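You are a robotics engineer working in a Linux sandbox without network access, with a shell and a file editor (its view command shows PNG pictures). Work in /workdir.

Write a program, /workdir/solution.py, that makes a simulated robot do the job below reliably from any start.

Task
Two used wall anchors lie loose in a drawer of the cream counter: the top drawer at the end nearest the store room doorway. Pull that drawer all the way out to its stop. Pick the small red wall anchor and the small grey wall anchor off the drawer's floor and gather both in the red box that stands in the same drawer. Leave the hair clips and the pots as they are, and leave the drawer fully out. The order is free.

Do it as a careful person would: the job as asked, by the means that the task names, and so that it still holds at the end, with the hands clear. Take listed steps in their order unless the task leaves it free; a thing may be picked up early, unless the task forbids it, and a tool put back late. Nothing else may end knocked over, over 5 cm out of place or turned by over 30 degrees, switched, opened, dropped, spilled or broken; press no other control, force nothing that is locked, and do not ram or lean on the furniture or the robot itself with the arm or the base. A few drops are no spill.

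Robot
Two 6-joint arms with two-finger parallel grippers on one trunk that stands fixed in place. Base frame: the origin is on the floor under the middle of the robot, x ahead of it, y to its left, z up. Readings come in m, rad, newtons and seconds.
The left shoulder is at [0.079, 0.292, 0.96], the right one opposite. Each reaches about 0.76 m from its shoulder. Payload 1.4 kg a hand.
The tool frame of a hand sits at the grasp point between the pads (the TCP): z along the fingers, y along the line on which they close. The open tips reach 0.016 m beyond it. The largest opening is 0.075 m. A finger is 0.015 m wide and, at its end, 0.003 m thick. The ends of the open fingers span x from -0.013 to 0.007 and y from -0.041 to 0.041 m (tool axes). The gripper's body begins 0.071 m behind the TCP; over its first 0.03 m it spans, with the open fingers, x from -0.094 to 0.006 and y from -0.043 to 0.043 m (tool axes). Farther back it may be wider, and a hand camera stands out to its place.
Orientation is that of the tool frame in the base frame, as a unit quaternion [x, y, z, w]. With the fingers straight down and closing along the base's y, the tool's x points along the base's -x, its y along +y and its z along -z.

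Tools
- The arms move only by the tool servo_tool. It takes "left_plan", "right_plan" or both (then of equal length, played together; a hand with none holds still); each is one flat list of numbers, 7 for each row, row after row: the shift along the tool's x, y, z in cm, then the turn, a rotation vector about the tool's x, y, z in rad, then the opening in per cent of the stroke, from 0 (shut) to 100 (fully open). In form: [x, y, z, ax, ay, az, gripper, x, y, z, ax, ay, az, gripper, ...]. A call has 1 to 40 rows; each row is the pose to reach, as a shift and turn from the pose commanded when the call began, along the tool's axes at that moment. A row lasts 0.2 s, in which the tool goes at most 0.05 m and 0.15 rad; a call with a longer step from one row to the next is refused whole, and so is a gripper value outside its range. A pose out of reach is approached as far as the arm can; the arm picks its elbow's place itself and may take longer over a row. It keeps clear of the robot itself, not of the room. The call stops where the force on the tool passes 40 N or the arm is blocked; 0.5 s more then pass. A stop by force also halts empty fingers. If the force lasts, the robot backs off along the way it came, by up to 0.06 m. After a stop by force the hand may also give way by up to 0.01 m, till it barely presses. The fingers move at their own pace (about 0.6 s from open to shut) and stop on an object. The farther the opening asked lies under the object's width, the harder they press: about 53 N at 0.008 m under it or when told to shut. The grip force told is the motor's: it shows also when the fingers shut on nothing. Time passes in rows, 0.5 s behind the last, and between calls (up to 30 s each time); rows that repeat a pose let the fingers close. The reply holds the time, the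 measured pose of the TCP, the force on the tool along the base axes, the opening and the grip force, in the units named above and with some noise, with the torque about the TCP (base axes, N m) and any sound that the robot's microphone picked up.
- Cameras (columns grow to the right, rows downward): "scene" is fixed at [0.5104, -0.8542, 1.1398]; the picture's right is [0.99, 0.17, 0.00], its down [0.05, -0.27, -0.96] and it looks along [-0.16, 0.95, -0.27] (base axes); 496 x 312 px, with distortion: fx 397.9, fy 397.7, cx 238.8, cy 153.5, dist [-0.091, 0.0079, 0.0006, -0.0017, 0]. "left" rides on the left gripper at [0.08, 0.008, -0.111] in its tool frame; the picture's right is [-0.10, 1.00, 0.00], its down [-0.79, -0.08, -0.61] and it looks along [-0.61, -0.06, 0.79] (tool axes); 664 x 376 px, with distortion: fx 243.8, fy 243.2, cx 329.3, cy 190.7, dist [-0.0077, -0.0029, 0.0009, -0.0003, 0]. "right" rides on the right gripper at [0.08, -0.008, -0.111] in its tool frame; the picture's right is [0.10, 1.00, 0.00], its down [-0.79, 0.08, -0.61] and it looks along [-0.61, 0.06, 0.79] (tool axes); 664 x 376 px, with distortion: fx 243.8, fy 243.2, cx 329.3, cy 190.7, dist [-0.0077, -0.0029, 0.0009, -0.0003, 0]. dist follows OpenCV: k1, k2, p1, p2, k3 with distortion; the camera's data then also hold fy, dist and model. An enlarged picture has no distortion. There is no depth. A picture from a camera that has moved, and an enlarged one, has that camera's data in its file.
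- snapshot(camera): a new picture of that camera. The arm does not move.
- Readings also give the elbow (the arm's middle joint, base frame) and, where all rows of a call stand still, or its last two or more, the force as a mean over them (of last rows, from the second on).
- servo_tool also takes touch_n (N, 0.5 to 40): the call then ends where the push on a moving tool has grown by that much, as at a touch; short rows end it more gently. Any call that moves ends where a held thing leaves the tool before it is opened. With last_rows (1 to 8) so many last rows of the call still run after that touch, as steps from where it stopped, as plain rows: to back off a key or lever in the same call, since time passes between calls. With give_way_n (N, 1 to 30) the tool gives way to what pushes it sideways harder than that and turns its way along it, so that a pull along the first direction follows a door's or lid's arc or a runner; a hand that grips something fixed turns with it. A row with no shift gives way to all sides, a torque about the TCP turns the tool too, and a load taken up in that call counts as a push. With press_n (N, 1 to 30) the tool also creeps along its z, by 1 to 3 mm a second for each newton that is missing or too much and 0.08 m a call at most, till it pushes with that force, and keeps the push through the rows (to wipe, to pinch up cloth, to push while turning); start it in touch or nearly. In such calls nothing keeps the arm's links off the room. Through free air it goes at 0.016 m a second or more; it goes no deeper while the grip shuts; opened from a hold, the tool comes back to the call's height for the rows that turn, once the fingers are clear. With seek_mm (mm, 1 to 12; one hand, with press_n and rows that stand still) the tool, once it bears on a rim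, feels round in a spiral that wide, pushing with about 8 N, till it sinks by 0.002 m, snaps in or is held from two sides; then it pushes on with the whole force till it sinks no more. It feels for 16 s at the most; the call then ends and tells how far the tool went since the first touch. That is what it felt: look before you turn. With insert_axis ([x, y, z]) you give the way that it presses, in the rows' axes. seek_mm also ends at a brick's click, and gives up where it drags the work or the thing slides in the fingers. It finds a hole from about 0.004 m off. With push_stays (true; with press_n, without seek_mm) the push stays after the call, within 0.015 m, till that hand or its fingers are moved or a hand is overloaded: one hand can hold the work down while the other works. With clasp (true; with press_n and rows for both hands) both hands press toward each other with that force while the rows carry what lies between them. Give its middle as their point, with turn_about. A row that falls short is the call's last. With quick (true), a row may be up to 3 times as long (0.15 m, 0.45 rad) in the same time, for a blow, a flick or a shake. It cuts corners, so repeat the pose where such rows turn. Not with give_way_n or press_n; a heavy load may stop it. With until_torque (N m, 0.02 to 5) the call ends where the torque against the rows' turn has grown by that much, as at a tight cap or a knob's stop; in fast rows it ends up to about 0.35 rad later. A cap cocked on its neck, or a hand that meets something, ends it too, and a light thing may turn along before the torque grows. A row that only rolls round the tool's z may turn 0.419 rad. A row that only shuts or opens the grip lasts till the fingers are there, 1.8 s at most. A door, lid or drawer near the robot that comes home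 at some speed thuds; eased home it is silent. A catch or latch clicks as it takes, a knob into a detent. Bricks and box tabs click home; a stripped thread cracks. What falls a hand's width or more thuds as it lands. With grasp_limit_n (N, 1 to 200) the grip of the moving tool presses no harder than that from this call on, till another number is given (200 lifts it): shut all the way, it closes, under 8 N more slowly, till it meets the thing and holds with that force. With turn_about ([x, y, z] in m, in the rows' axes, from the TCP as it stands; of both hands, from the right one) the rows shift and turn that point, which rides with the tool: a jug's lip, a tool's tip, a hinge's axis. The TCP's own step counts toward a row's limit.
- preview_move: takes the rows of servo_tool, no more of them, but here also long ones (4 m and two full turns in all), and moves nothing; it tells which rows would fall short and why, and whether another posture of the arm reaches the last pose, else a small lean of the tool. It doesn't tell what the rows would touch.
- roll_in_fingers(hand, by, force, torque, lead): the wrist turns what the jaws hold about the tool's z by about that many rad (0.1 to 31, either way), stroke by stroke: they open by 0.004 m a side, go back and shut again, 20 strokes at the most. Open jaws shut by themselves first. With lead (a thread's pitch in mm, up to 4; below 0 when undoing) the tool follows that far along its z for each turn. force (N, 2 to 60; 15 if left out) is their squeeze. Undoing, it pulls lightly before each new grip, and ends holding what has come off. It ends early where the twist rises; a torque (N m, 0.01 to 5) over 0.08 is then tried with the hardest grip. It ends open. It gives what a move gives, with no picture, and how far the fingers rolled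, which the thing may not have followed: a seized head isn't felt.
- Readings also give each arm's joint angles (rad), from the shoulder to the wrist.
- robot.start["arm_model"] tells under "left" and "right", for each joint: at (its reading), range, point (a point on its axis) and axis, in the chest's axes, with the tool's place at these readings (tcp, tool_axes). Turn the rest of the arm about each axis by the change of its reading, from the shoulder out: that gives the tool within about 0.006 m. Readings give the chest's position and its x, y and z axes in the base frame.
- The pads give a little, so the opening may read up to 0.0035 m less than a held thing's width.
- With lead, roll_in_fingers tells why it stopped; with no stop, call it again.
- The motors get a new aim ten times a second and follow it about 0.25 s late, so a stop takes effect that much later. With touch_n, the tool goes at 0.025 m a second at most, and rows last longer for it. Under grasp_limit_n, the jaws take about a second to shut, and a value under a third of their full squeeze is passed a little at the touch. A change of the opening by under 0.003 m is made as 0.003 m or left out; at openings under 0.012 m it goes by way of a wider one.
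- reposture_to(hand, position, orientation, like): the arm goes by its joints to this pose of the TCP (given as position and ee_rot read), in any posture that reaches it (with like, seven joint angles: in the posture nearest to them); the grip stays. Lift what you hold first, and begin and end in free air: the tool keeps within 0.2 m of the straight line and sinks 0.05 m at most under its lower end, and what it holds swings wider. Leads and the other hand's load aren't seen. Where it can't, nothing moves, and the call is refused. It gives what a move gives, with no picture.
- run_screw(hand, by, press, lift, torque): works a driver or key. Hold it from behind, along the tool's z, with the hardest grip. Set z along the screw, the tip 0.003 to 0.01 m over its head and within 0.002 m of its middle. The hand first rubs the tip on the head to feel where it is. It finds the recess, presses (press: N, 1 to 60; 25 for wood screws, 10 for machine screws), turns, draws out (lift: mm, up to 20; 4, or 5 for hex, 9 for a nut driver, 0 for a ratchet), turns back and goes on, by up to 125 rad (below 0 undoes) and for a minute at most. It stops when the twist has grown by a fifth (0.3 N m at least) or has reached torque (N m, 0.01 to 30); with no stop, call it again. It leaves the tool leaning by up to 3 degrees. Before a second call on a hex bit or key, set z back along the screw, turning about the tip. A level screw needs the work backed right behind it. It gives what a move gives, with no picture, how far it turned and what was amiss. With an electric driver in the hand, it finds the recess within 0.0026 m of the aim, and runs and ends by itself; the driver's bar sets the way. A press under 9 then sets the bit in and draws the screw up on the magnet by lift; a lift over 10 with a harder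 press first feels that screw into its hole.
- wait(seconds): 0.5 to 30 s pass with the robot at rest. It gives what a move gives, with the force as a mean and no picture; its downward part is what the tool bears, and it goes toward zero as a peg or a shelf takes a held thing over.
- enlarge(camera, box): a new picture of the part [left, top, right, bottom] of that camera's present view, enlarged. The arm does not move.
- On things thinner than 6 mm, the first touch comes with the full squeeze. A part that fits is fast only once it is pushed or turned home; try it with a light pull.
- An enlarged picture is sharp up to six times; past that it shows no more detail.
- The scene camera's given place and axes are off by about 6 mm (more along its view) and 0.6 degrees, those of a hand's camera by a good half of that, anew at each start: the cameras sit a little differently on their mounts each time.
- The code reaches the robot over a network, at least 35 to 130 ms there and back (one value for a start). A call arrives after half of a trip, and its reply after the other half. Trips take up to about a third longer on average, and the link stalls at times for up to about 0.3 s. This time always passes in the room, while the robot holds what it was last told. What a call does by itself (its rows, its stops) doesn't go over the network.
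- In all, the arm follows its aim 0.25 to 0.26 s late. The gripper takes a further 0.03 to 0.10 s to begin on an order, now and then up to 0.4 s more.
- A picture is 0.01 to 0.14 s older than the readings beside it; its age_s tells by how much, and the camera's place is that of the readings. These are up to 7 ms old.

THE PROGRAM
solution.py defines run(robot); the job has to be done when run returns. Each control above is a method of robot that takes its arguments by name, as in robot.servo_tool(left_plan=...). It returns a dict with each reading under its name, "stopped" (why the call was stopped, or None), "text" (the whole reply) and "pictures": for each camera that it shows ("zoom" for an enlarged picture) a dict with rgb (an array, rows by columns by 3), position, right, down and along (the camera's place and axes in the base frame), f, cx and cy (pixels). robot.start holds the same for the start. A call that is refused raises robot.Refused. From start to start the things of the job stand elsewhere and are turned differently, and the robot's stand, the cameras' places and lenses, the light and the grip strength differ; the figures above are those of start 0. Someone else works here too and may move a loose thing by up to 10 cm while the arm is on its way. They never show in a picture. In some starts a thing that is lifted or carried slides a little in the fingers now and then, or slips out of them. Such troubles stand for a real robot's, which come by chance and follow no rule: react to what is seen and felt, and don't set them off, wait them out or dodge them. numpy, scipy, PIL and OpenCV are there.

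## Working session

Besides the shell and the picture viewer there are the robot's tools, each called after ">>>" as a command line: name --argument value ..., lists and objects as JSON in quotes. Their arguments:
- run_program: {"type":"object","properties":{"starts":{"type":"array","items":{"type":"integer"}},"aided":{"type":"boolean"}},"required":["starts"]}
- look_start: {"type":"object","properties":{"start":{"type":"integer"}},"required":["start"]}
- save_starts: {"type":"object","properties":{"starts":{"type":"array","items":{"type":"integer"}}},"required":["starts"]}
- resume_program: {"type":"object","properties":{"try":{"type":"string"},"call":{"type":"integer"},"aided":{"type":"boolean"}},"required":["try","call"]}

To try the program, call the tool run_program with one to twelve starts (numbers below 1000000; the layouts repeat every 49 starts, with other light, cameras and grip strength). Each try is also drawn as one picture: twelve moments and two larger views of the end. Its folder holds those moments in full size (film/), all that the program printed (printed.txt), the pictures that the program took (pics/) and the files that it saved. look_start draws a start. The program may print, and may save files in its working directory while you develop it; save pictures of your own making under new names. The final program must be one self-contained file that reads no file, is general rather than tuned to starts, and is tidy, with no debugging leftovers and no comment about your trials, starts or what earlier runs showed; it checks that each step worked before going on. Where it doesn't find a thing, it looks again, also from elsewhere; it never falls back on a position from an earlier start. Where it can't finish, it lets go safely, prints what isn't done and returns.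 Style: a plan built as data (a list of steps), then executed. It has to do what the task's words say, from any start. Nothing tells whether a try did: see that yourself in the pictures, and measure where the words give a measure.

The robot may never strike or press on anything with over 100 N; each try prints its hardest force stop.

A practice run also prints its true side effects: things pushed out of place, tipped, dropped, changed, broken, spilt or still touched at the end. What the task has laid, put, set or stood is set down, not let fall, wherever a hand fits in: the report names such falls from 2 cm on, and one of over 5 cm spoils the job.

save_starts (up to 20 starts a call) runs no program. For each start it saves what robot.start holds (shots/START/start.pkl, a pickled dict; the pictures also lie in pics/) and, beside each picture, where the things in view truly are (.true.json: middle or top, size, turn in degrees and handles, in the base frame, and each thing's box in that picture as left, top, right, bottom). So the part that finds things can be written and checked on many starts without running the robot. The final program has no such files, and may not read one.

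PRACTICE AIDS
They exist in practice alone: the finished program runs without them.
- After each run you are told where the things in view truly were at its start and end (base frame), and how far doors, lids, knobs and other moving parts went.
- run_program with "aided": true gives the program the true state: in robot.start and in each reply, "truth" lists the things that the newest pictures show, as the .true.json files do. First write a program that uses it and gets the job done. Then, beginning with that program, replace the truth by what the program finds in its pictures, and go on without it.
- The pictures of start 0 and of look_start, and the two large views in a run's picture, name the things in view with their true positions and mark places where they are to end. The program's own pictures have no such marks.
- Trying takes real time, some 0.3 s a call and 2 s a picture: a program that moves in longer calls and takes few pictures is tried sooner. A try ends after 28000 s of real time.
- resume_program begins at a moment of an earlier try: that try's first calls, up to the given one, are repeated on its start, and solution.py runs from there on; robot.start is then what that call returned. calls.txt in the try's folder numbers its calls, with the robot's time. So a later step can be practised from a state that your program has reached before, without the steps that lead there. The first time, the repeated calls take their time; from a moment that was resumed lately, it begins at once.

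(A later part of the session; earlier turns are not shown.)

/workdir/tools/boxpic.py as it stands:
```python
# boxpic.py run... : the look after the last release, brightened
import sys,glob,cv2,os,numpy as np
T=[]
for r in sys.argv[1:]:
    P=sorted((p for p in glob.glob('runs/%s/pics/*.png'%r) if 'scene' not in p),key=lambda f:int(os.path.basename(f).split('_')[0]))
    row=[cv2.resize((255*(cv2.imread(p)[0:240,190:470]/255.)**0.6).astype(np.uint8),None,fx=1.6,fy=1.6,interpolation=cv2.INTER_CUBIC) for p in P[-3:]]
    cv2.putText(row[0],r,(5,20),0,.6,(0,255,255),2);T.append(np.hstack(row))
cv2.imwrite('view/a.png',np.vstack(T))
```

>>> run_program --starts '[7133,7134,7135,7136,7137,7138,7139,7140,7141,7142,7143,7144]'

```text
start 7133: the program ran to its end; ended at 301 s after 93 calls; force stops 0; side effects: none; picture: runs/048_start7133/film.png
truly, at the start (base frame, m): grooming counter far right top drawer middle [0.859, 0.1, 0.729], slid to 0.0 (shut 0.0, open 0.39); hair brush middle [0.76, 0.313, 0.895], turned -88.0 degrees
truly, at the end (base frame, m): grooming counter far right top drawer middle [0.469, 0.1, 0.729], slid to 0.3898 (shut 0.0, open 0.39); wall anchor middle [0.37, -0.055, 0.703], turned 61.0 degrees; spent battery box middle [0.406, -0.056, 0.719], turned 162.0 degrees; wall anchor middle [0.417, -0.055, 0.703], turned 81.0 degrees; hair clip middle [0.345, 0.175, 0.699], turned -90.0 degrees; hair clip middle [0.376, 0.177, 0.699], turned -91.0 degrees
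truly, parts that move: grooming counter far right top drawer slides from 0 (shut) to 390 (open) mm: 0 at the start, 0 to 390 on the way, 389.8 at the end; grooming counter far right second drawer slides from 0 (shut) to 390 (open) mm: 0 at the start, 0 to 0 on the way, 0 at the end; pink toothbrush button slides from 0 (shut) to 3 (open) mm: -0 at the start, -0 to -0 on the way, -0 at the end

start 7134: the program ran to its end; ended at 250 s after 75 calls; force stops 0; side effects: none; picture: runs/048_start7134/film.png
truly, at the start (base frame, m): grooming counter far right top drawer middle [0.759, 0.0, 0.729], slid to 0.0 (shut 0.0, open 0.39); electric toothbrush middle [0.74, -0.1, 0.988], turned -90.0 degrees; hair brush middle [0.66, 0.212, 0.895], turned -88.0 degrees
truly, at the end (base frame, m): grooming counter far right top drawer middle [0.37, 0.0, 0.729], slid to 0.3897 (shut 0.0, open 0.39); wall anchor middle [0.277, -0.09, 0.703], turned 72.0 degrees; spent battery box middle [0.281, -0.076, 0.719], turned 73.0 degrees; wall anchor middle [0.269, -0.086, 0.703], turned -109.0 degrees
truly, parts that move: grooming counter far right top drawer slides from 0 (shut) to 390 (open) mm: 0 at the start, 0 to 390 on the way, 389.7 at the end; grooming counter far right second drawer slides from 0 (shut) to 390 (open) mm: 0 at the start, 0 to 0 on the way, 0 at the end

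start 7135: the program ran to its end; ended at 243 s after 78 calls; force stops 0; side effects: none; picture: runs/048_start7135/film.png
truly, at the start (base frame, m): grooming counter far right top drawer middle [0.859, 0.05, 0.729], slid to 0.0 (shut 0.0, open 0.39); hair brush middle [0.76, 0.262, 0.895], turned -88.0 degrees
truly, at the end (base frame, m): grooming counter far right top drawer middle [0.47, 0.05, 0.729], slid to 0.3893 (shut 0.0, open 0.39); wall anchor middle [0.383, 0.005, 0.703], turned -54.0 degrees; spent battery box middle [0.401, 0.003, 0.719], turned 126.0 degrees; wall anchor middle [0.421, -0.016, 0.703], turned 44.0 degrees; hair clip middle [0.397, 0.213, 0.699], turned -90.0 degrees; hair clip middle [0.427, 0.215, 0.699], turned -91.0 degrees; hair clip middle [0.457, 0.215, 0.699], turned -91.0 degrees
truly, parts that move: grooming counter far right top drawer slides from 0 (shut) to 390 (open) mm: 0 at the start, 0 to 390 on the way, 389.3 at the end; pink toothbrush button slides from 0 (shut) to 3 (open) mm: -0 at the start, -0 to -0 on the way, -0 at the end; grooming counter far right second drawer slides from 0 (shut) to 390 (open) mm: 0 at the start, 0 to 0 on the way, 0 at the end; blue toothbrush button slides from 0 (shut) to 3 (open) mm: -0 at the start, -0 to -0 on the way, -0 at the end

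start 7136: the program ran to its end; ended at 289 s after 85 calls; force stops 0; side effects: none; picture: runs/048_start7136/film.png
truly, at the start (base frame, m): grooming counter far right top drawer middle [0.809, 0.05, 0.729], slid to 0.0 (shut 0.0, open 0.39); hair brush middle [0.71, 0.262, 0.895], turned -88.0 degrees; electric toothbrush middle [0.79, -0.05, 0.988], turned -90.0 degrees
truly, at the end (base frame, m): grooming counter far right top drawer middle [0.419, 0.05, 0.729], slid to 0.3899 (shut 0.0, open 0.39); wall anchor middle [0.397, -0.108, 0.703], turned 160.0 degrees; spent battery box middle [0.41, -0.097, 0.719], turned 167.0 degrees; wall anchor middle [0.399, -0.098, 0.703], turned 160.0 degrees; hair clip middle [0.365, 0.213, 0.699], turned -90.0 degrees; hair clip middle [0.395, 0.215, 0.699], turned -91.0 degrees; hair clip middle [0.425, 0.215, 0.699], turned -91.0 degrees
truly, parts that move: grooming counter far right top drawer slides from 0 (shut) to 390 (open) mm: 0 at the start, 0 to 390 on the way, 389.9 at the end; grooming counter far right second drawer slides from 0 (shut) to 390 (open) mm: 0 at the start, 0 to 0 on the way, 0 at the end; pink toothbrush button slides from 0 (shut) to 3 (open) mm: -0 at the start, -0 to -0 on the way, -0 at the end

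start 7137: the program ran to its end; ended at 258 s after 76 calls; force stops 0; side effects: none; picture: runs/048_start7137/film.png
truly, at the start (base frame, m): grooming counter far right top drawer middle [0.809, 0.05, 0.729], slid to 0.0 (shut 0.0, open 0.39); hair brush middle [0.71, 0.262, 0.895], turned -88.0 degrees
truly, at the end (base frame, m): grooming counter far right top drawer middle [0.42, 0.05, 0.729], slid to 0.3889 (shut 0.0, open 0.39); wall anchor middle [0.402, -0.069, 0.703], turned -131.0 degrees; spent battery box middle [0.389, -0.073, 0.719], turned -136.0 degrees; wall anchor middle [0.371, -0.075, 0.703], turned -138.0 degrees; hair clip middle [0.431, 0.215, 0.699], turned -91.0 degrees; hair clip middle [0.371, 0.138, 0.699], turned -87.0 degrees
truly, parts that move: grooming counter far right top drawer slides from 0 (shut) to 390 (open) mm: 0 at the start, 0 to 390 on the way, 388.9 at the end; grooming counter far right second drawer slides from 0 (shut) to 390 (open) mm: 0 at the start, 0 to 0 on the way, 0 at the end; pink toothbrush button slides from 0 (shut) to 3 (open) mm: -0 at the start, -0 to -0 on the way, -0 at the end

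start 7138: the program ran to its end; ended at 247 s after 73 calls; force stops 0; side effects: none; picture: runs/048_start7138/film.png
truly, at the start (base frame, m): grooming counter far right top drawer middle [0.809, 0.05, 0.729], slid to 0.0 (shut 0.0, open 0.39); hair brush middle [0.71, 0.262, 0.895], turned -88.0 degrees
truly, at the end (base frame, m): grooming counter far right top drawer middle [0.42, 0.05, 0.729], slid to 0.3896 (shut 0.0, open 0.39); wall anchor middle [0.333, -0.095, 0.703], turned 83.0 degrees; spent battery box middle [0.321, -0.083, 0.719], turned -4.0 degrees
truly, parts that move: grooming counter far right top drawer slides from 0 (shut) to 390 (open) mm: 0 at the start, 0 to 390 on the way, 389.6 at the end; grooming counter far right second drawer slides from 0 (shut) to 390 (open) mm: 0 at the start, 0 to 0 on the way, 0 at the end; pink toothbrush button slides from 0 (shut) to 3 (open) mm: -0 at the start, -0 to -0 on the way, -0 at the end

start 7139: the program ran to its end; ended at 237 s after 73 calls; force stops 0; side effects: none; picture: runs/048_start7139/film.png
truly, at the start (base frame, m): grooming counter far right top drawer middle [0.859, 0.0, 0.729], slid to 0.0 (shut 0.0, open 0.39)
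truly, at the end (base frame, m): grooming counter far right top drawer middle [0.47, 0.0, 0.729], slid to 0.3892 (shut 0.0, open 0.39); wall anchor middle [0.382, -0.161, 0.703], turned 80.0 degrees; spent battery box middle [0.377, -0.144, 0.719], turned -72.0 degrees; wall anchor middle [0.366, -0.146, 0.703], turned -89.0 degrees
truly, parts that move: grooming counter far right top drawer slides from 0 (shut) to 390 (open) mm: 0 at the start, 0 to 390 on the way, 389.2 at the end; grooming counter far right second drawer slides from 0 (shut) to 390 (open) mm: 0 at the start, 0 to 0 on the way, 0 at the end; pink toothbrush button slides from 0 (shut) to 3 (open) mm: -0 at the start, -0 to -0 on the way, -0 at the end; blue toothbrush button slides from 0 (shut) to 3 (open) mm: -0 at the start, -0 to -0 on the way, -0 at the end

start 7140: the program ran to its end; ended at 280 s after 83 calls; force stops 0; side effects: none; picture: runs/048_start7140/film.png
truly, at the start (base frame, m): grooming counter far right top drawer middle [0.859, 0.0, 0.729], slid to 0.0 (shut 0.0, open 0.39)
truly, at the end (base frame, m): grooming counter far right top drawer middle [0.47, 0.0, 0.729], slid to 0.3896 (shut 0.0, open 0.39); wall anchor middle [0.387, -0.155, 0.703], turned -82.0 degrees; spent battery box middle [0.387, -0.143, 0.719], turned 101.0 degrees; wall anchor middle [0.377, -0.156, 0.703], turned 99.0 degrees
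truly, parts that move: grooming counter far right top drawer slides from 0 (shut) to 390 (open) mm: 0 at the start, 0 to 390 on the way, 389.6 at the end; grooming counter far right second drawer slides from 0 (shut) to 390 (open) mm: 0 at the start, 0 to 0 on the way, 0 at the end; pink toothbrush button slides from 0 (shut) to 3 (open) mm: -0 at the start, -0 to -0 on the way, -0 at the end; blue toothbrush button slides from 0 (shut) to 3 (open) mm: -0 at the start, -0 to -0 on the way, -0 at the end

start 7141: the program ran to its end; ended at 247 s after 78 calls; force stops 0; side effects: none; picture: runs/048_start7141/film.png
truly, at the start (base frame, m): grooming counter far right top drawer middle [0.859, 0.0, 0.729], slid to 0.0 (shut 0.0, open 0.39)
truly, at the end (base frame, m): grooming counter far right top drawer middle [0.469, 0.0, 0.729], slid to 0.3897 (shut 0.0, open 0.39); wall anchor middle [0.38, -0.146, 0.703], turned 87.0 degrees; spent battery box middle [0.382, -0.136, 0.719], turned 84.0 degrees
truly, parts that move: grooming counter far right top drawer slides from 0 (shut) to 390 (open) mm: 0 at the start, 0 to 390 on the way, 389.7 at the end; grooming counter far right second drawer slides from 0 (shut) to 390 (open) mm: 0 at the start, 0 to 0 on the way, 0 at the end; pink toothbrush button slides from 0 (shut) to 3 (open) mm: -0 at the start, -0 to -0 on the way, -0 at the end; blue toothbrush button slides from 0 (shut) to 3 (open) mm: -0 at the start, -0 to -0 on the way, -0 at the end

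start 7142: the program ran to its end; ended at 282 s after 81 calls; force stops 0; side effects: none; picture: runs/048_start7142/film.png
truly, at the start (base frame, m): grooming counter far right top drawer middle [0.859, 0.05, 0.729], slid to 0.0 (shut 0.0, open 0.39)
truly, at the end (base frame, m): grooming counter far right top drawer middle [0.469, 0.05, 0.729], slid to 0.39 (shut 0.0, open 0.39); wall anchor middle [0.376, -0.107, 0.703], turned -116.0 degrees; spent battery box middle [0.387, -0.098, 0.719], turned 110.0 degrees; wall anchor middle [0.4, -0.11, 0.703], turned 89.0 degrees
truly, parts that move: grooming counter far right top drawer slides from 0 (shut) to 390 (open) mm: 0 at the start, 0 to 390 on the way, 390 at the end; grooming counter far right second drawer slides from 0 (shut) to 390 (open) mm: 0 at the start, 0 to 0 on the way, 0 at the end; pink toothbrush button slides from 0 (shut) to 3 (open) mm: -0 at the start, -0 to -0 on the way, -0 at the end

start 7143: the program ran to its end; ended at 332 s after 97 calls; force stops 0; side effects: none; picture: runs/048_start7143/film.png
truly, at the start (base frame, m): grooming counter far right top drawer middle [0.809, 0.0, 0.729], slid to 0.0 (shut 0.0, open 0.39); hair brush middle [0.71, 0.212, 0.895], turned -88.0 degrees; electric toothbrush middle [0.79, -0.1, 0.988], turned -90.0 degrees
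truly, at the end (base frame, m): grooming counter far right top drawer middle [0.419, 0.0, 0.729], slid to 0.3899 (shut 0.0, open 0.39); wall anchor middle [0.372, -0.072, 0.703], turned -151.0 degrees; spent battery box middle [0.362, -0.078, 0.719], turned 29.0 degrees; wall anchor middle [0.332, -0.081, 0.703], turned -64.0 degrees; hair clip middle [0.377, 0.165, 0.699], turned -91.0 degrees; hair clip middle [0.406, 0.165, 0.699], turned -91.0 degrees
truly, parts that move: grooming counter far right top drawer slides from 0 (shut) to 390 (open) mm: 0 at the start, 0 to 390 on the way, 389.9 at the end; grooming counter far right second drawer slides from 0 (shut) to 390 (open) mm: 0 at the start, 0 to 0 on the way, 0 at the end; pink toothbrush button slides from 0 (shut) to 3 (open) mm: -0 at the start, -0 to -0 on the way, -0 at the end

start 7144: the program ran to its end; ended at 262 s after 77 calls; force stops 0; side effects: none; picture: runs/048_start7144/film.png
truly, at the start (base frame, m): grooming counter far right top drawer middle [0.759, 0.05, 0.729], slid to 0.0 (shut 0.0, open 0.39); hair brush middle [0.66, 0.262, 0.895], turned -88.0 degrees; electric toothbrush middle [0.74, -0.05, 0.988], turned -90.0 degrees
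truly, at the end (base frame, m): grooming counter far right top drawer middle [0.37, 0.05, 0.729], slid to 0.3896 (shut 0.0, open 0.39); wall anchor middle [0.288, -0.05, 0.703], turned -83.0 degrees; spent battery box middle [0.276, -0.058, 0.719], turned -174.0 degrees; wall anchor middle [0.264, -0.074, 0.703], turned 88.0 degrees; hair clip middle [0.335, 0.15, 0.699], turned -90.0 degrees
truly, parts that move: grooming counter far right top drawer slides from 0 (shut) to 390 (open) mm: 0 at the start, 0 to 390 on the way, 389.6 at the end; grooming counter far right second drawer slides from 0 (shut) to 390 (open) mm: 0 at the start, 0 to 0 on the way, 0 at the end; pink toothbrush button slides from 0 (shut) to 3 (open) mm: -0 at the start, -0 to -0 on the way, -0 at the end
```

```bash
cd /workdir && python tools/boxpic.py 048_start7138 048_start7141
```

```text
(no output)
```

View /workdir/view/a.png

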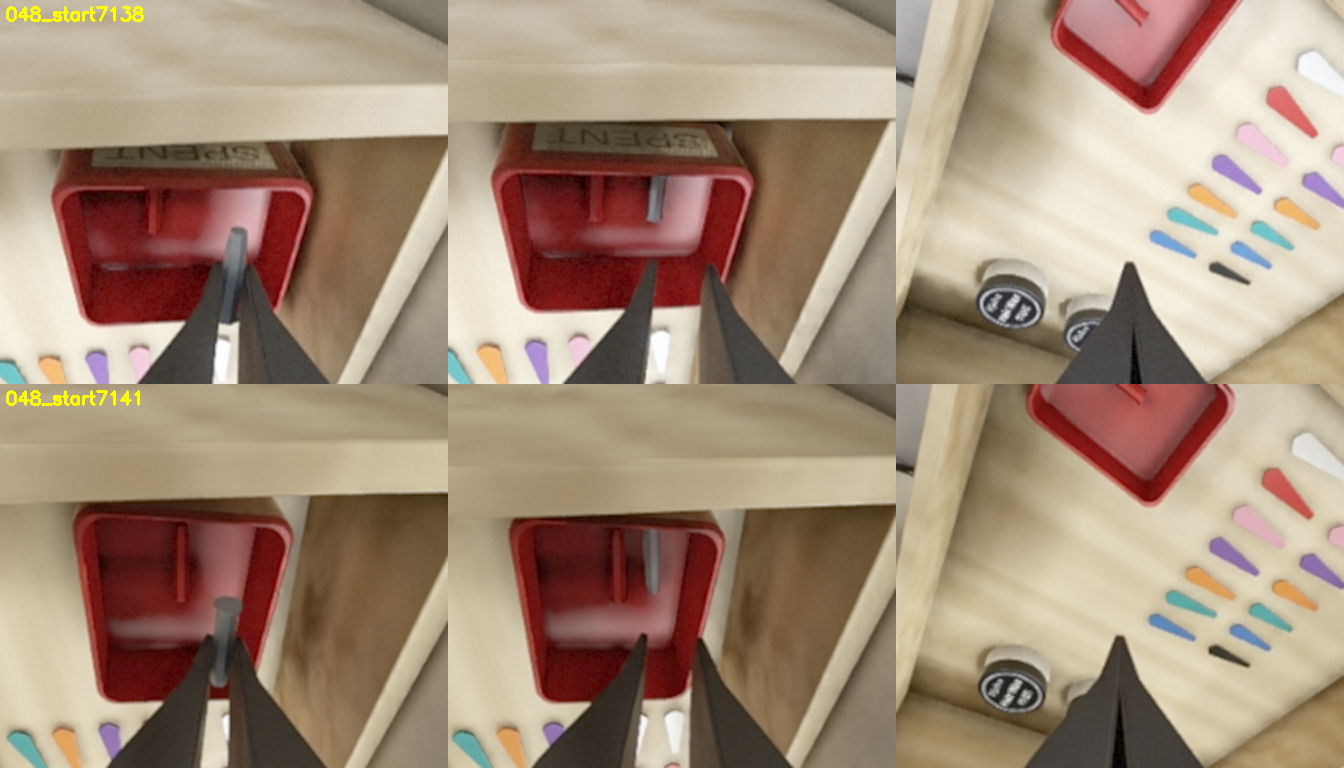

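>>> run_program --starts '[7145,7146,7147,7148,7149,7150,7151,7152,7153,7154,7155,7156]'

```text
start 7145: the program ran to its end; ended at 226 s after 77 calls; force stops 0; side effects: none; picture: runs/049_start7145/film.png
truly, at the start (base frame, m): grooming counter far right top drawer middle [0.859, 0.0, 0.729], slid to 0.0 (shut 0.0, open 0.39)
truly, at the end (base frame, m): grooming counter far right top drawer middle [0.47, 0.0, 0.729], slid to 0.3894 (shut 0.0, open 0.39); wall anchor middle [0.389, -0.108, 0.703], turned -85.0 degrees; spent battery box middle [0.393, -0.091, 0.719], turned 113.0 degrees; wall anchor middle [0.408, -0.102, 0.703], turned -84.0 degrees
truly, parts that move: grooming counter far right top drawer slides from 0 (shut) to 390 (open) mm: 0 at the start, 0 to 390 on the way, 389.4 at the end; grooming counter far right second drawer slides from 0 (shut) to 390 (open) mm: 0 at the start, 0 to 0 on the way, 0 at the end; pink toothbrush button slides from 0 (shut) to 3 (open) mm: -0 at the start, -0 to -0 on the way, -0 at the end; blue toothbrush button slides from 0 (shut) to 3 (open) mm: -0 at the start, -0 to -0 on the way, -0 at the end

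start 7146: the program ran to its end; ended at 216 s after 72 calls; force stops 0; side effects: none; picture: runs/049_start7146/film.png
truly, at the start (base frame, m): grooming counter far right top drawer middle [0.859, 0.05, 0.729], slid to 0.0 (shut 0.0, open 0.39)
truly, at the end (base frame, m): grooming counter far right top drawer middle [0.469, 0.05, 0.729], slid to 0.3898 (shut 0.0, open 0.39); wall anchor middle [0.408, -0.009, 0.703], turned -96.0 degrees; spent battery box middle [0.411, -0.024, 0.719], turned 83.0 degrees; wall anchor middle [0.398, -0.021, 0.703], turned -95.0 degrees; hair clip middle [0.397, 0.213, 0.699], turned -90.0 degrees; hair clip middle [0.428, 0.215, 0.699], turned -91.0 degrees; hair clip middle [0.457, 0.215, 0.699], turned -91.0 degrees
truly, parts that move: grooming counter far right top drawer slides from 0 (shut) to 390 (open) mm: 0 at the start, 0 to 390 on the way, 389.8 at the end; grooming counter far right second drawer slides from 0 (shut) to 390 (open) mm: 0 at the start, 0 to 0 on the way, 0 at the end; pink toothbrush button slides from 0 (shut) to 3 (open) mm: -0 at the start, -0 to -0 on the way, -0 at the end

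start 7147: the program ran to its end; ended at 238 s after 78 calls; force stops 0; side effects: none; picture: runs/049_start7147/film.png
truly, at the start (base frame, m): grooming counter far right top drawer middle [0.859, 0.1, 0.729], slid to 0.0 (shut 0.0, open 0.39); hair brush middle [0.76, 0.312, 0.895], turned -88.0 degrees
truly, at the end (base frame, m): grooming counter far right top drawer middle [0.469, 0.1, 0.729], slid to 0.39 (shut 0.0, open 0.39); wall anchor middle [0.375, -0.03, 0.703], turned 65.0 degrees; spent battery box middle [0.384, -0.02, 0.719], turned -126.0 degrees; wall anchor middle [0.371, -0.011, 0.703], turned -121.0 degrees; hair clip middle [0.345, 0.144, 0.699], turned -87.0 degrees; hair clip middle [0.435, 0.22, 0.699], turned -90.0 degrees
truly, parts that move: grooming counter far right top drawer slides from 0 (shut) to 390 (open) mm: 0 at the start, 0 to 390 on the way, 390 at the end; grooming counter far right second drawer slides from 0 (shut) to 390 (open) mm: 0 at the start, 0 to 0 on the way, 0 at the end; pink toothbrush button slides from 0 (shut) to 3 (open) mm: -0 at the start, -0 to -0 on the way, -0 at the end

start 7148: the program ran to its end; ended at 240 s after 77 calls; force stops 0; side effects: none; picture: runs/049_start7148/film.png
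truly, at the start (base frame, m): grooming counter far right top drawer middle [0.809, 0.1, 0.729], slid to 0.0 (shut 0.0, open 0.39); hair brush middle [0.71, 0.312, 0.895], turned -88.0 degrees
truly, at the end (base frame, m): grooming counter far right top drawer middle [0.421, 0.1, 0.729], slid to 0.3886 (shut 0.0, open 0.39); spent battery box middle [0.416, -0.065, 0.719], turned -177.0 degrees; hair clip middle [0.363, 0.263, 0.699], turned -90.0 degrees; hair clip middle [0.394, 0.265, 0.699], turned -91.0 degrees; hair clip middle [0.423, 0.265, 0.699], turned -91.0 degrees; hair clip middle [0.362, 0.188, 0.699], turned -87.0 degrees; hair clip middle [0.453, 0.264, 0.699], turned -90.0 degrees
truly, parts that move: grooming counter far right top drawer slides from 0 (shut) to 390 (open) mm: 0 at the start, 0 to 390 on the way, 388.6 at the end; grooming counter far right second drawer slides from 0 (shut) to 390 (open) mm: 0 at the start, 0 to 0 on the way, 0 at the end; pink toothbrush button slides from 0 (shut) to 3 (open) mm: -0 at the start, -0 to -0 on the way, -0 at the end; blue toothbrush button slides from 0 (shut) to 3 (open) mm: -0 at the start, -0 to -0 on the way, -0 at the end

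start 7149: the program ran to its end; ended at 408 s after 122 calls; force stops 0; side effects: none; picture: runs/049_start7149/film.png
truly, at the start (base frame, m): grooming counter far right top drawer middle [0.859, 0.05, 0.729], slid to 0.0 (shut 0.0, open 0.39); hair brush middle [0.76, 0.262, 0.895], turned -88.0 degrees
truly, at the end (base frame, m): grooming counter far right top drawer middle [0.469, 0.05, 0.729], slid to 0.3898 (shut 0.0, open 0.39); spent battery box middle [0.415, -0.041, 0.719], turned 106.0 degrees; wall anchor middle [0.44, -0.054, 0.703], turned -77.0 degrees; hair clip middle [0.345, 0.175, 0.699], turned -90.0 degrees; hair clip middle [0.376, 0.177, 0.699], turned -91.0 degrees; hair clip middle [0.405, 0.177, 0.699], turned -91.0 degrees
truly, parts that move: grooming counter far right top drawer slides from 0 (shut) to 390 (open) mm: 0 at the start, 0 to 390 on the way, 389.8 at the end; grooming counter far right second drawer slides from 0 (shut) to 390 (open) mm: 0 at the start, 0 to 0 on the way, 0 at the end; pink toothbrush button slides from 0 (shut) to 3 (open) mm: -0 at the start, -0 to -0 on the way, -0 at the end

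start 7150: the program ran to its end; ended at 234 s after 75 calls; force stops 0; side effects: none; picture: runs/049_start7150/film.png
truly, at the start (base frame, m): grooming counter far right top drawer middle [0.809, 0.05, 0.729], slid to 0.0 (shut 0.0, open 0.39); hair brush middle [0.71, 0.262, 0.895], turned -88.0 degrees; electric toothbrush middle [0.79, -0.05, 0.988], turned -90.0 degrees
truly, at the end (base frame, m): grooming counter far right top drawer middle [0.419, 0.05, 0.729], slid to 0.3898 (shut 0.0, open 0.39); wall anchor middle [0.308, -0.065, 0.703], turned 92.0 degrees; spent battery box middle [0.323, -0.078, 0.719], turned -75.0 degrees; wall anchor middle [0.322, -0.097, 0.703], turned 90.0 degrees
truly, parts that move: grooming counter far right top drawer slides from 0 (shut) to 390 (open) mm: 0 at the start, 0 to 390 on the way, 389.8 at the end; grooming counter far right second drawer slides from 0 (shut) to 390 (open) mm: 0 at the start, 0 to 0 on the way, 0 at the end; pink toothbrush button slides from 0 (shut) to 3 (open) mm: -0 at the start, -0 to -0 on the way, -0 at the end; blue toothbrush button slides from 0 (shut) to 3 (open) mm: -0 at the start, -0 to -0 on the way, -0 at the end

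start 7151: the program ran to its end; ended at 259 s after 82 calls; force stops 0; side effects: none; picture: runs/049_start7151/film.png
truly, at the start (base frame, m): grooming counter far right top drawer middle [0.809, 0.0, 0.729], slid to 0.0 (shut 0.0, open 0.39); hair brush middle [0.71, 0.212, 0.895], turned -88.0 degrees; electric toothbrush middle [0.79, -0.1, 0.988], turned -90.0 degrees
truly, at the end (base frame, m): grooming counter far right top drawer middle [0.42, 0.0, 0.729], slid to 0.3896 (shut 0.0, open 0.39); wall anchor middle [0.329, -0.086, 0.703], turned 98.0 degrees; spent battery box middle [0.333, -0.096, 0.719], turned 98.0 degrees; wall anchor middle [0.346, -0.113, 0.703], turned 81.0 degrees
truly, parts that move: grooming counter far right top drawer slides from 0 (shut) to 390 (open) mm: 0 at the start, 0 to 390 on the way, 389.6 at the end; grooming counter far right second drawer slides from 0 (shut) to 390 (open) mm: 0 at the start, 0 to 0 on the way, 0 at the end; pink toothbrush button slides from 0 (shut) to 3 (open) mm: -0 at the start, -0 to -0 on the way, -0 at the end

start 7152: the program ran to its end; ended at 240 s after 79 calls; force stops 0; side effects: none; picture: runs/049_start7152/film.png
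truly, at the start (base frame, m): grooming counter far right top drawer middle [0.759, 0.05, 0.729], slid to 0.0 (shut 0.0, open 0.39); hair brush middle [0.66, 0.262, 0.895], turned -88.0 degrees
truly, at the end (base frame, m): grooming counter far right top drawer middle [0.37, 0.05, 0.729], slid to 0.3894 (shut 0.0, open 0.39); wall anchor middle [0.305, 0.008, 0.703], turned 128.0 degrees; spent battery box middle [0.314, 0.009, 0.719], turned -160.0 degrees; wall anchor middle [0.342, 0.007, 0.703], turned 108.0 degrees; hair clip middle [0.353, 0.137, 0.699], turned -92.0 degrees
truly, parts that move: grooming counter far right top drawer slides from 0 (shut) to 390 (open) mm: 0 at the start, 0 to 390 on the way, 389.4 at the end; grooming counter far right second drawer slides from 0 (shut) to 390 (open) mm: 0 at the start, 0 to 0 on the way, 0 at the end

start 7153: the program ran to its end; ended at 248 s after 80 calls; force stops 0; side effects: none; picture: runs/049_start7153/film.png
truly, at the start (base frame, m): grooming counter far right top drawer middle [0.759, 0.1, 0.729], slid to 0.0 (shut 0.0, open 0.39); hair brush middle [0.66, 0.312, 0.895], turned -88.0 degrees; electric toothbrush middle [0.74, 0.0, 0.988], turned -90.0 degrees
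truly, at the end (base frame, m): grooming counter far right top drawer middle [0.369, 0.1, 0.729], slid to 0.3899 (shut 0.0, open 0.39); wall anchor middle [0.31, -0.005, 0.703], turned 83.0 degrees; spent battery box middle [0.297, -0.01, 0.719], turned 171.0 degrees; wall anchor middle [0.28, -0.005, 0.703], turned 80.0 degrees; hair clip middle [0.277, 0.263, 0.699], turned -90.0 degrees; hair clip middle [0.308, 0.265, 0.699], turned -91.0 degrees; hair clip middle [0.337, 0.265, 0.699], turned -91.0 degrees; hair clip middle [0.367, 0.264, 0.699], turned -90.0 degrees; hair clip middle [0.277, 0.188, 0.699], turned -87.0 degrees; hair clip middle [0.397, 0.264, 0.699], turned -91.0 degrees; hair clip middle [0.307, 0.187, 0.699], turned -95.0 degrees; hair clip middle [0.337, 0.187, 0.699], turned -92.0 degrees; hair clip middle [0.426, 0.265, 0.699], turned -92.0 degrees; hair clip middle [0.367, 0.188, 0.699], turned -92.0 degrees; hair clip middle [0.457, 0.264, 0.699], turned -88.0 degrees; hair clip middle [0.398, 0.188, 0.699], turned -91.0 degrees
truly, parts that move: grooming counter far right top drawer slides from 0 (shut) to 390 (open) mm: 0 at the start, 0 to 390 on the way, 389.9 at the end; grooming counter far right second drawer slides from 0 (shut) to 390 (open) mm: 0 at the start, 0 to 0 on the way, 0 at the end; pink toothbrush button slides from 0 (shut) to 3 (open) mm: -0 at the start, -0 to -0 on the way, -0 at the end; blue toothbrush button slides from 0 (shut) to 3 (open) mm: -0 at the start, -0 to -0 on the way, -0 at the end

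start 7154: the program ran to its end; ended at 240 s after 76 calls; force stops 0; side effects: none; picture: runs/049_start7154/film.png
truly, at the start (base frame, m): grooming counter far right top drawer middle [0.809, 0.05, 0.729], slid to 0.0 (shut 0.0, open 0.39); hair brush middle [0.71, 0.262, 0.895], turned -88.0 degrees
truly, at the end (base frame, m): grooming counter far right top drawer middle [0.419, 0.05, 0.729], slid to 0.3899 (shut 0.0, open 0.39); wall anchor middle [0.361, -0.031, 0.703], turned 128.0 degrees; spent battery box middle [0.369, -0.039, 0.719], turned 126.0 degrees; wall anchor middle [0.359, -0.012, 0.709], turned 27.0 degrees; hair clip middle [0.371, 0.213, 0.699], turned -90.0 degrees; hair clip middle [0.402, 0.215, 0.699], turned -91.0 degrees; hair clip middle [0.431, 0.215, 0.699], turned -91.0 degrees; hair clip middle [0.37, 0.138, 0.699], turned -87.0 degrees; hair clip middle [0.461, 0.214, 0.699], turned -90.0 degrees
truly, parts that move: grooming counter far right top drawer slides from 0 (shut) to 390 (open) mm: 0 at the start, 0 to 390 on the way, 389.9 at the end; grooming counter far right second drawer slides from 0 (shut) to 390 (open) mm: 0 at the start, 0 to 0 on the way, 0 at the end; pink toothbrush button slides from 0 (shut) to 3 (open) mm: -0 at the start, -0 to -0 on the way, -0 at the end

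start 7155: the program ran to its end; ended at 521 s after 144 calls; force stops 0; side effects: none; picture: runs/049_start7155/film.png
truly, at the start (base frame, m): grooming counter far right top drawer middle [0.859, 0.1, 0.729], slid to 0.0 (shut 0.0, open 0.39)
truly, at the end (base frame, m): grooming counter far right top drawer middle [0.469, 0.1, 0.729], slid to 0.39 (shut 0.0, open 0.39); wall anchor middle [0.445, 0.017, 0.703], turned -85.0 degrees; spent battery box middle [0.461, 0.015, 0.719], turned 3.0 degrees; wall anchor middle [0.483, 0.005, 0.703], turned 91.0 degrees; hair clip middle [0.398, 0.263, 0.699], turned -90.0 degrees; hair clip middle [0.429, 0.265, 0.699], turned -91.0 degrees; hair clip middle [0.458, 0.265, 0.699], turned -91.0 degrees
truly, parts that move: grooming counter far right top drawer slides from 0 (shut) to 390 (open) mm: 0 at the start, 0 to 390 on the way, 390 at the end; grooming counter far right second drawer slides from 0 (shut) to 390 (open) mm: 0 at the start, 0 to 0 on the way, 0 at the end; pink toothbrush button slides from 0 (shut) to 3 (open) mm: -0 at the start, -0 to -0 on the way, -0 at the end

start 7156: the program ran to its end; ended at 267 s after 82 calls; force stops 0; side effects: none; picture: runs/049_start7156/film.png
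truly, at the start (base frame, m): grooming counter far right top drawer middle [0.759, 0.0, 0.729], slid to 0.0 (shut 0.0, open 0.39); hair brush middle [0.66, 0.212, 0.895], turned -88.0 degrees; electric toothbrush middle [0.74, -0.1, 0.988], turned -90.0 degrees
truly, at the end (base frame, m): grooming counter far right top drawer middle [0.37, 0.0, 0.729], slid to 0.3894 (shut 0.0, open 0.39); wall anchor middle [0.292, -0.15, 0.703], turned -126.0 degrees; spent battery box middle [0.283, -0.143, 0.719], turned -37.0 degrees; wall anchor middle [0.266, -0.145, 0.703], turned 51.0 degrees
truly, parts that move: grooming counter far right top drawer slides from 0 (shut) to 390 (open) mm: 0 at the start, 0 to 390 on the way, 389.4 at the end; grooming counter far right second drawer slides from 0 (shut) to 390 (open) mm: 0 at the start, 0 to 0 on the way, 0 at the end; pink toothbrush button slides from 0 (shut) to 3 (open) mm: -0 at the start, -0 to -0 on the way, -0 at the end
```

```bash
cd /workdir && python tools/boxpic.py 049_start7148 && cat > tools/strip.py <<'E'
import glob,cv2,os,sys,numpy as np
for r,n in zip(sys.argv[1:],'bcd'):
    P=sorted((p for p in glob.glob('runs/%s/pics/*.png'%r) if 'scene' not in p and not os.path.basename(p).startswith('000')),key=lambda f:int(os.path.basename(f).split('_')[0]))
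    T=[]
    for p in P[5:]:
        im=(255*(cv2.imread(p)[10:230,200:460]/255.)**0.7).astype(np.uint8);cv2.putText(im,os.path.basename(p)[:-4],(3,14),0,.5,(0,255,255),1);T.append(im)
    while len(T)%6:T.append(0*T[0])
    cv2.imwrite('view/%s.png'%n,np.vstack([np.hstack(T[i:i+6]) for i in range(0,len(T),6)]))
E
python tools/strip.py 049_start7149 049_start7155
```

```text
(no output)
```

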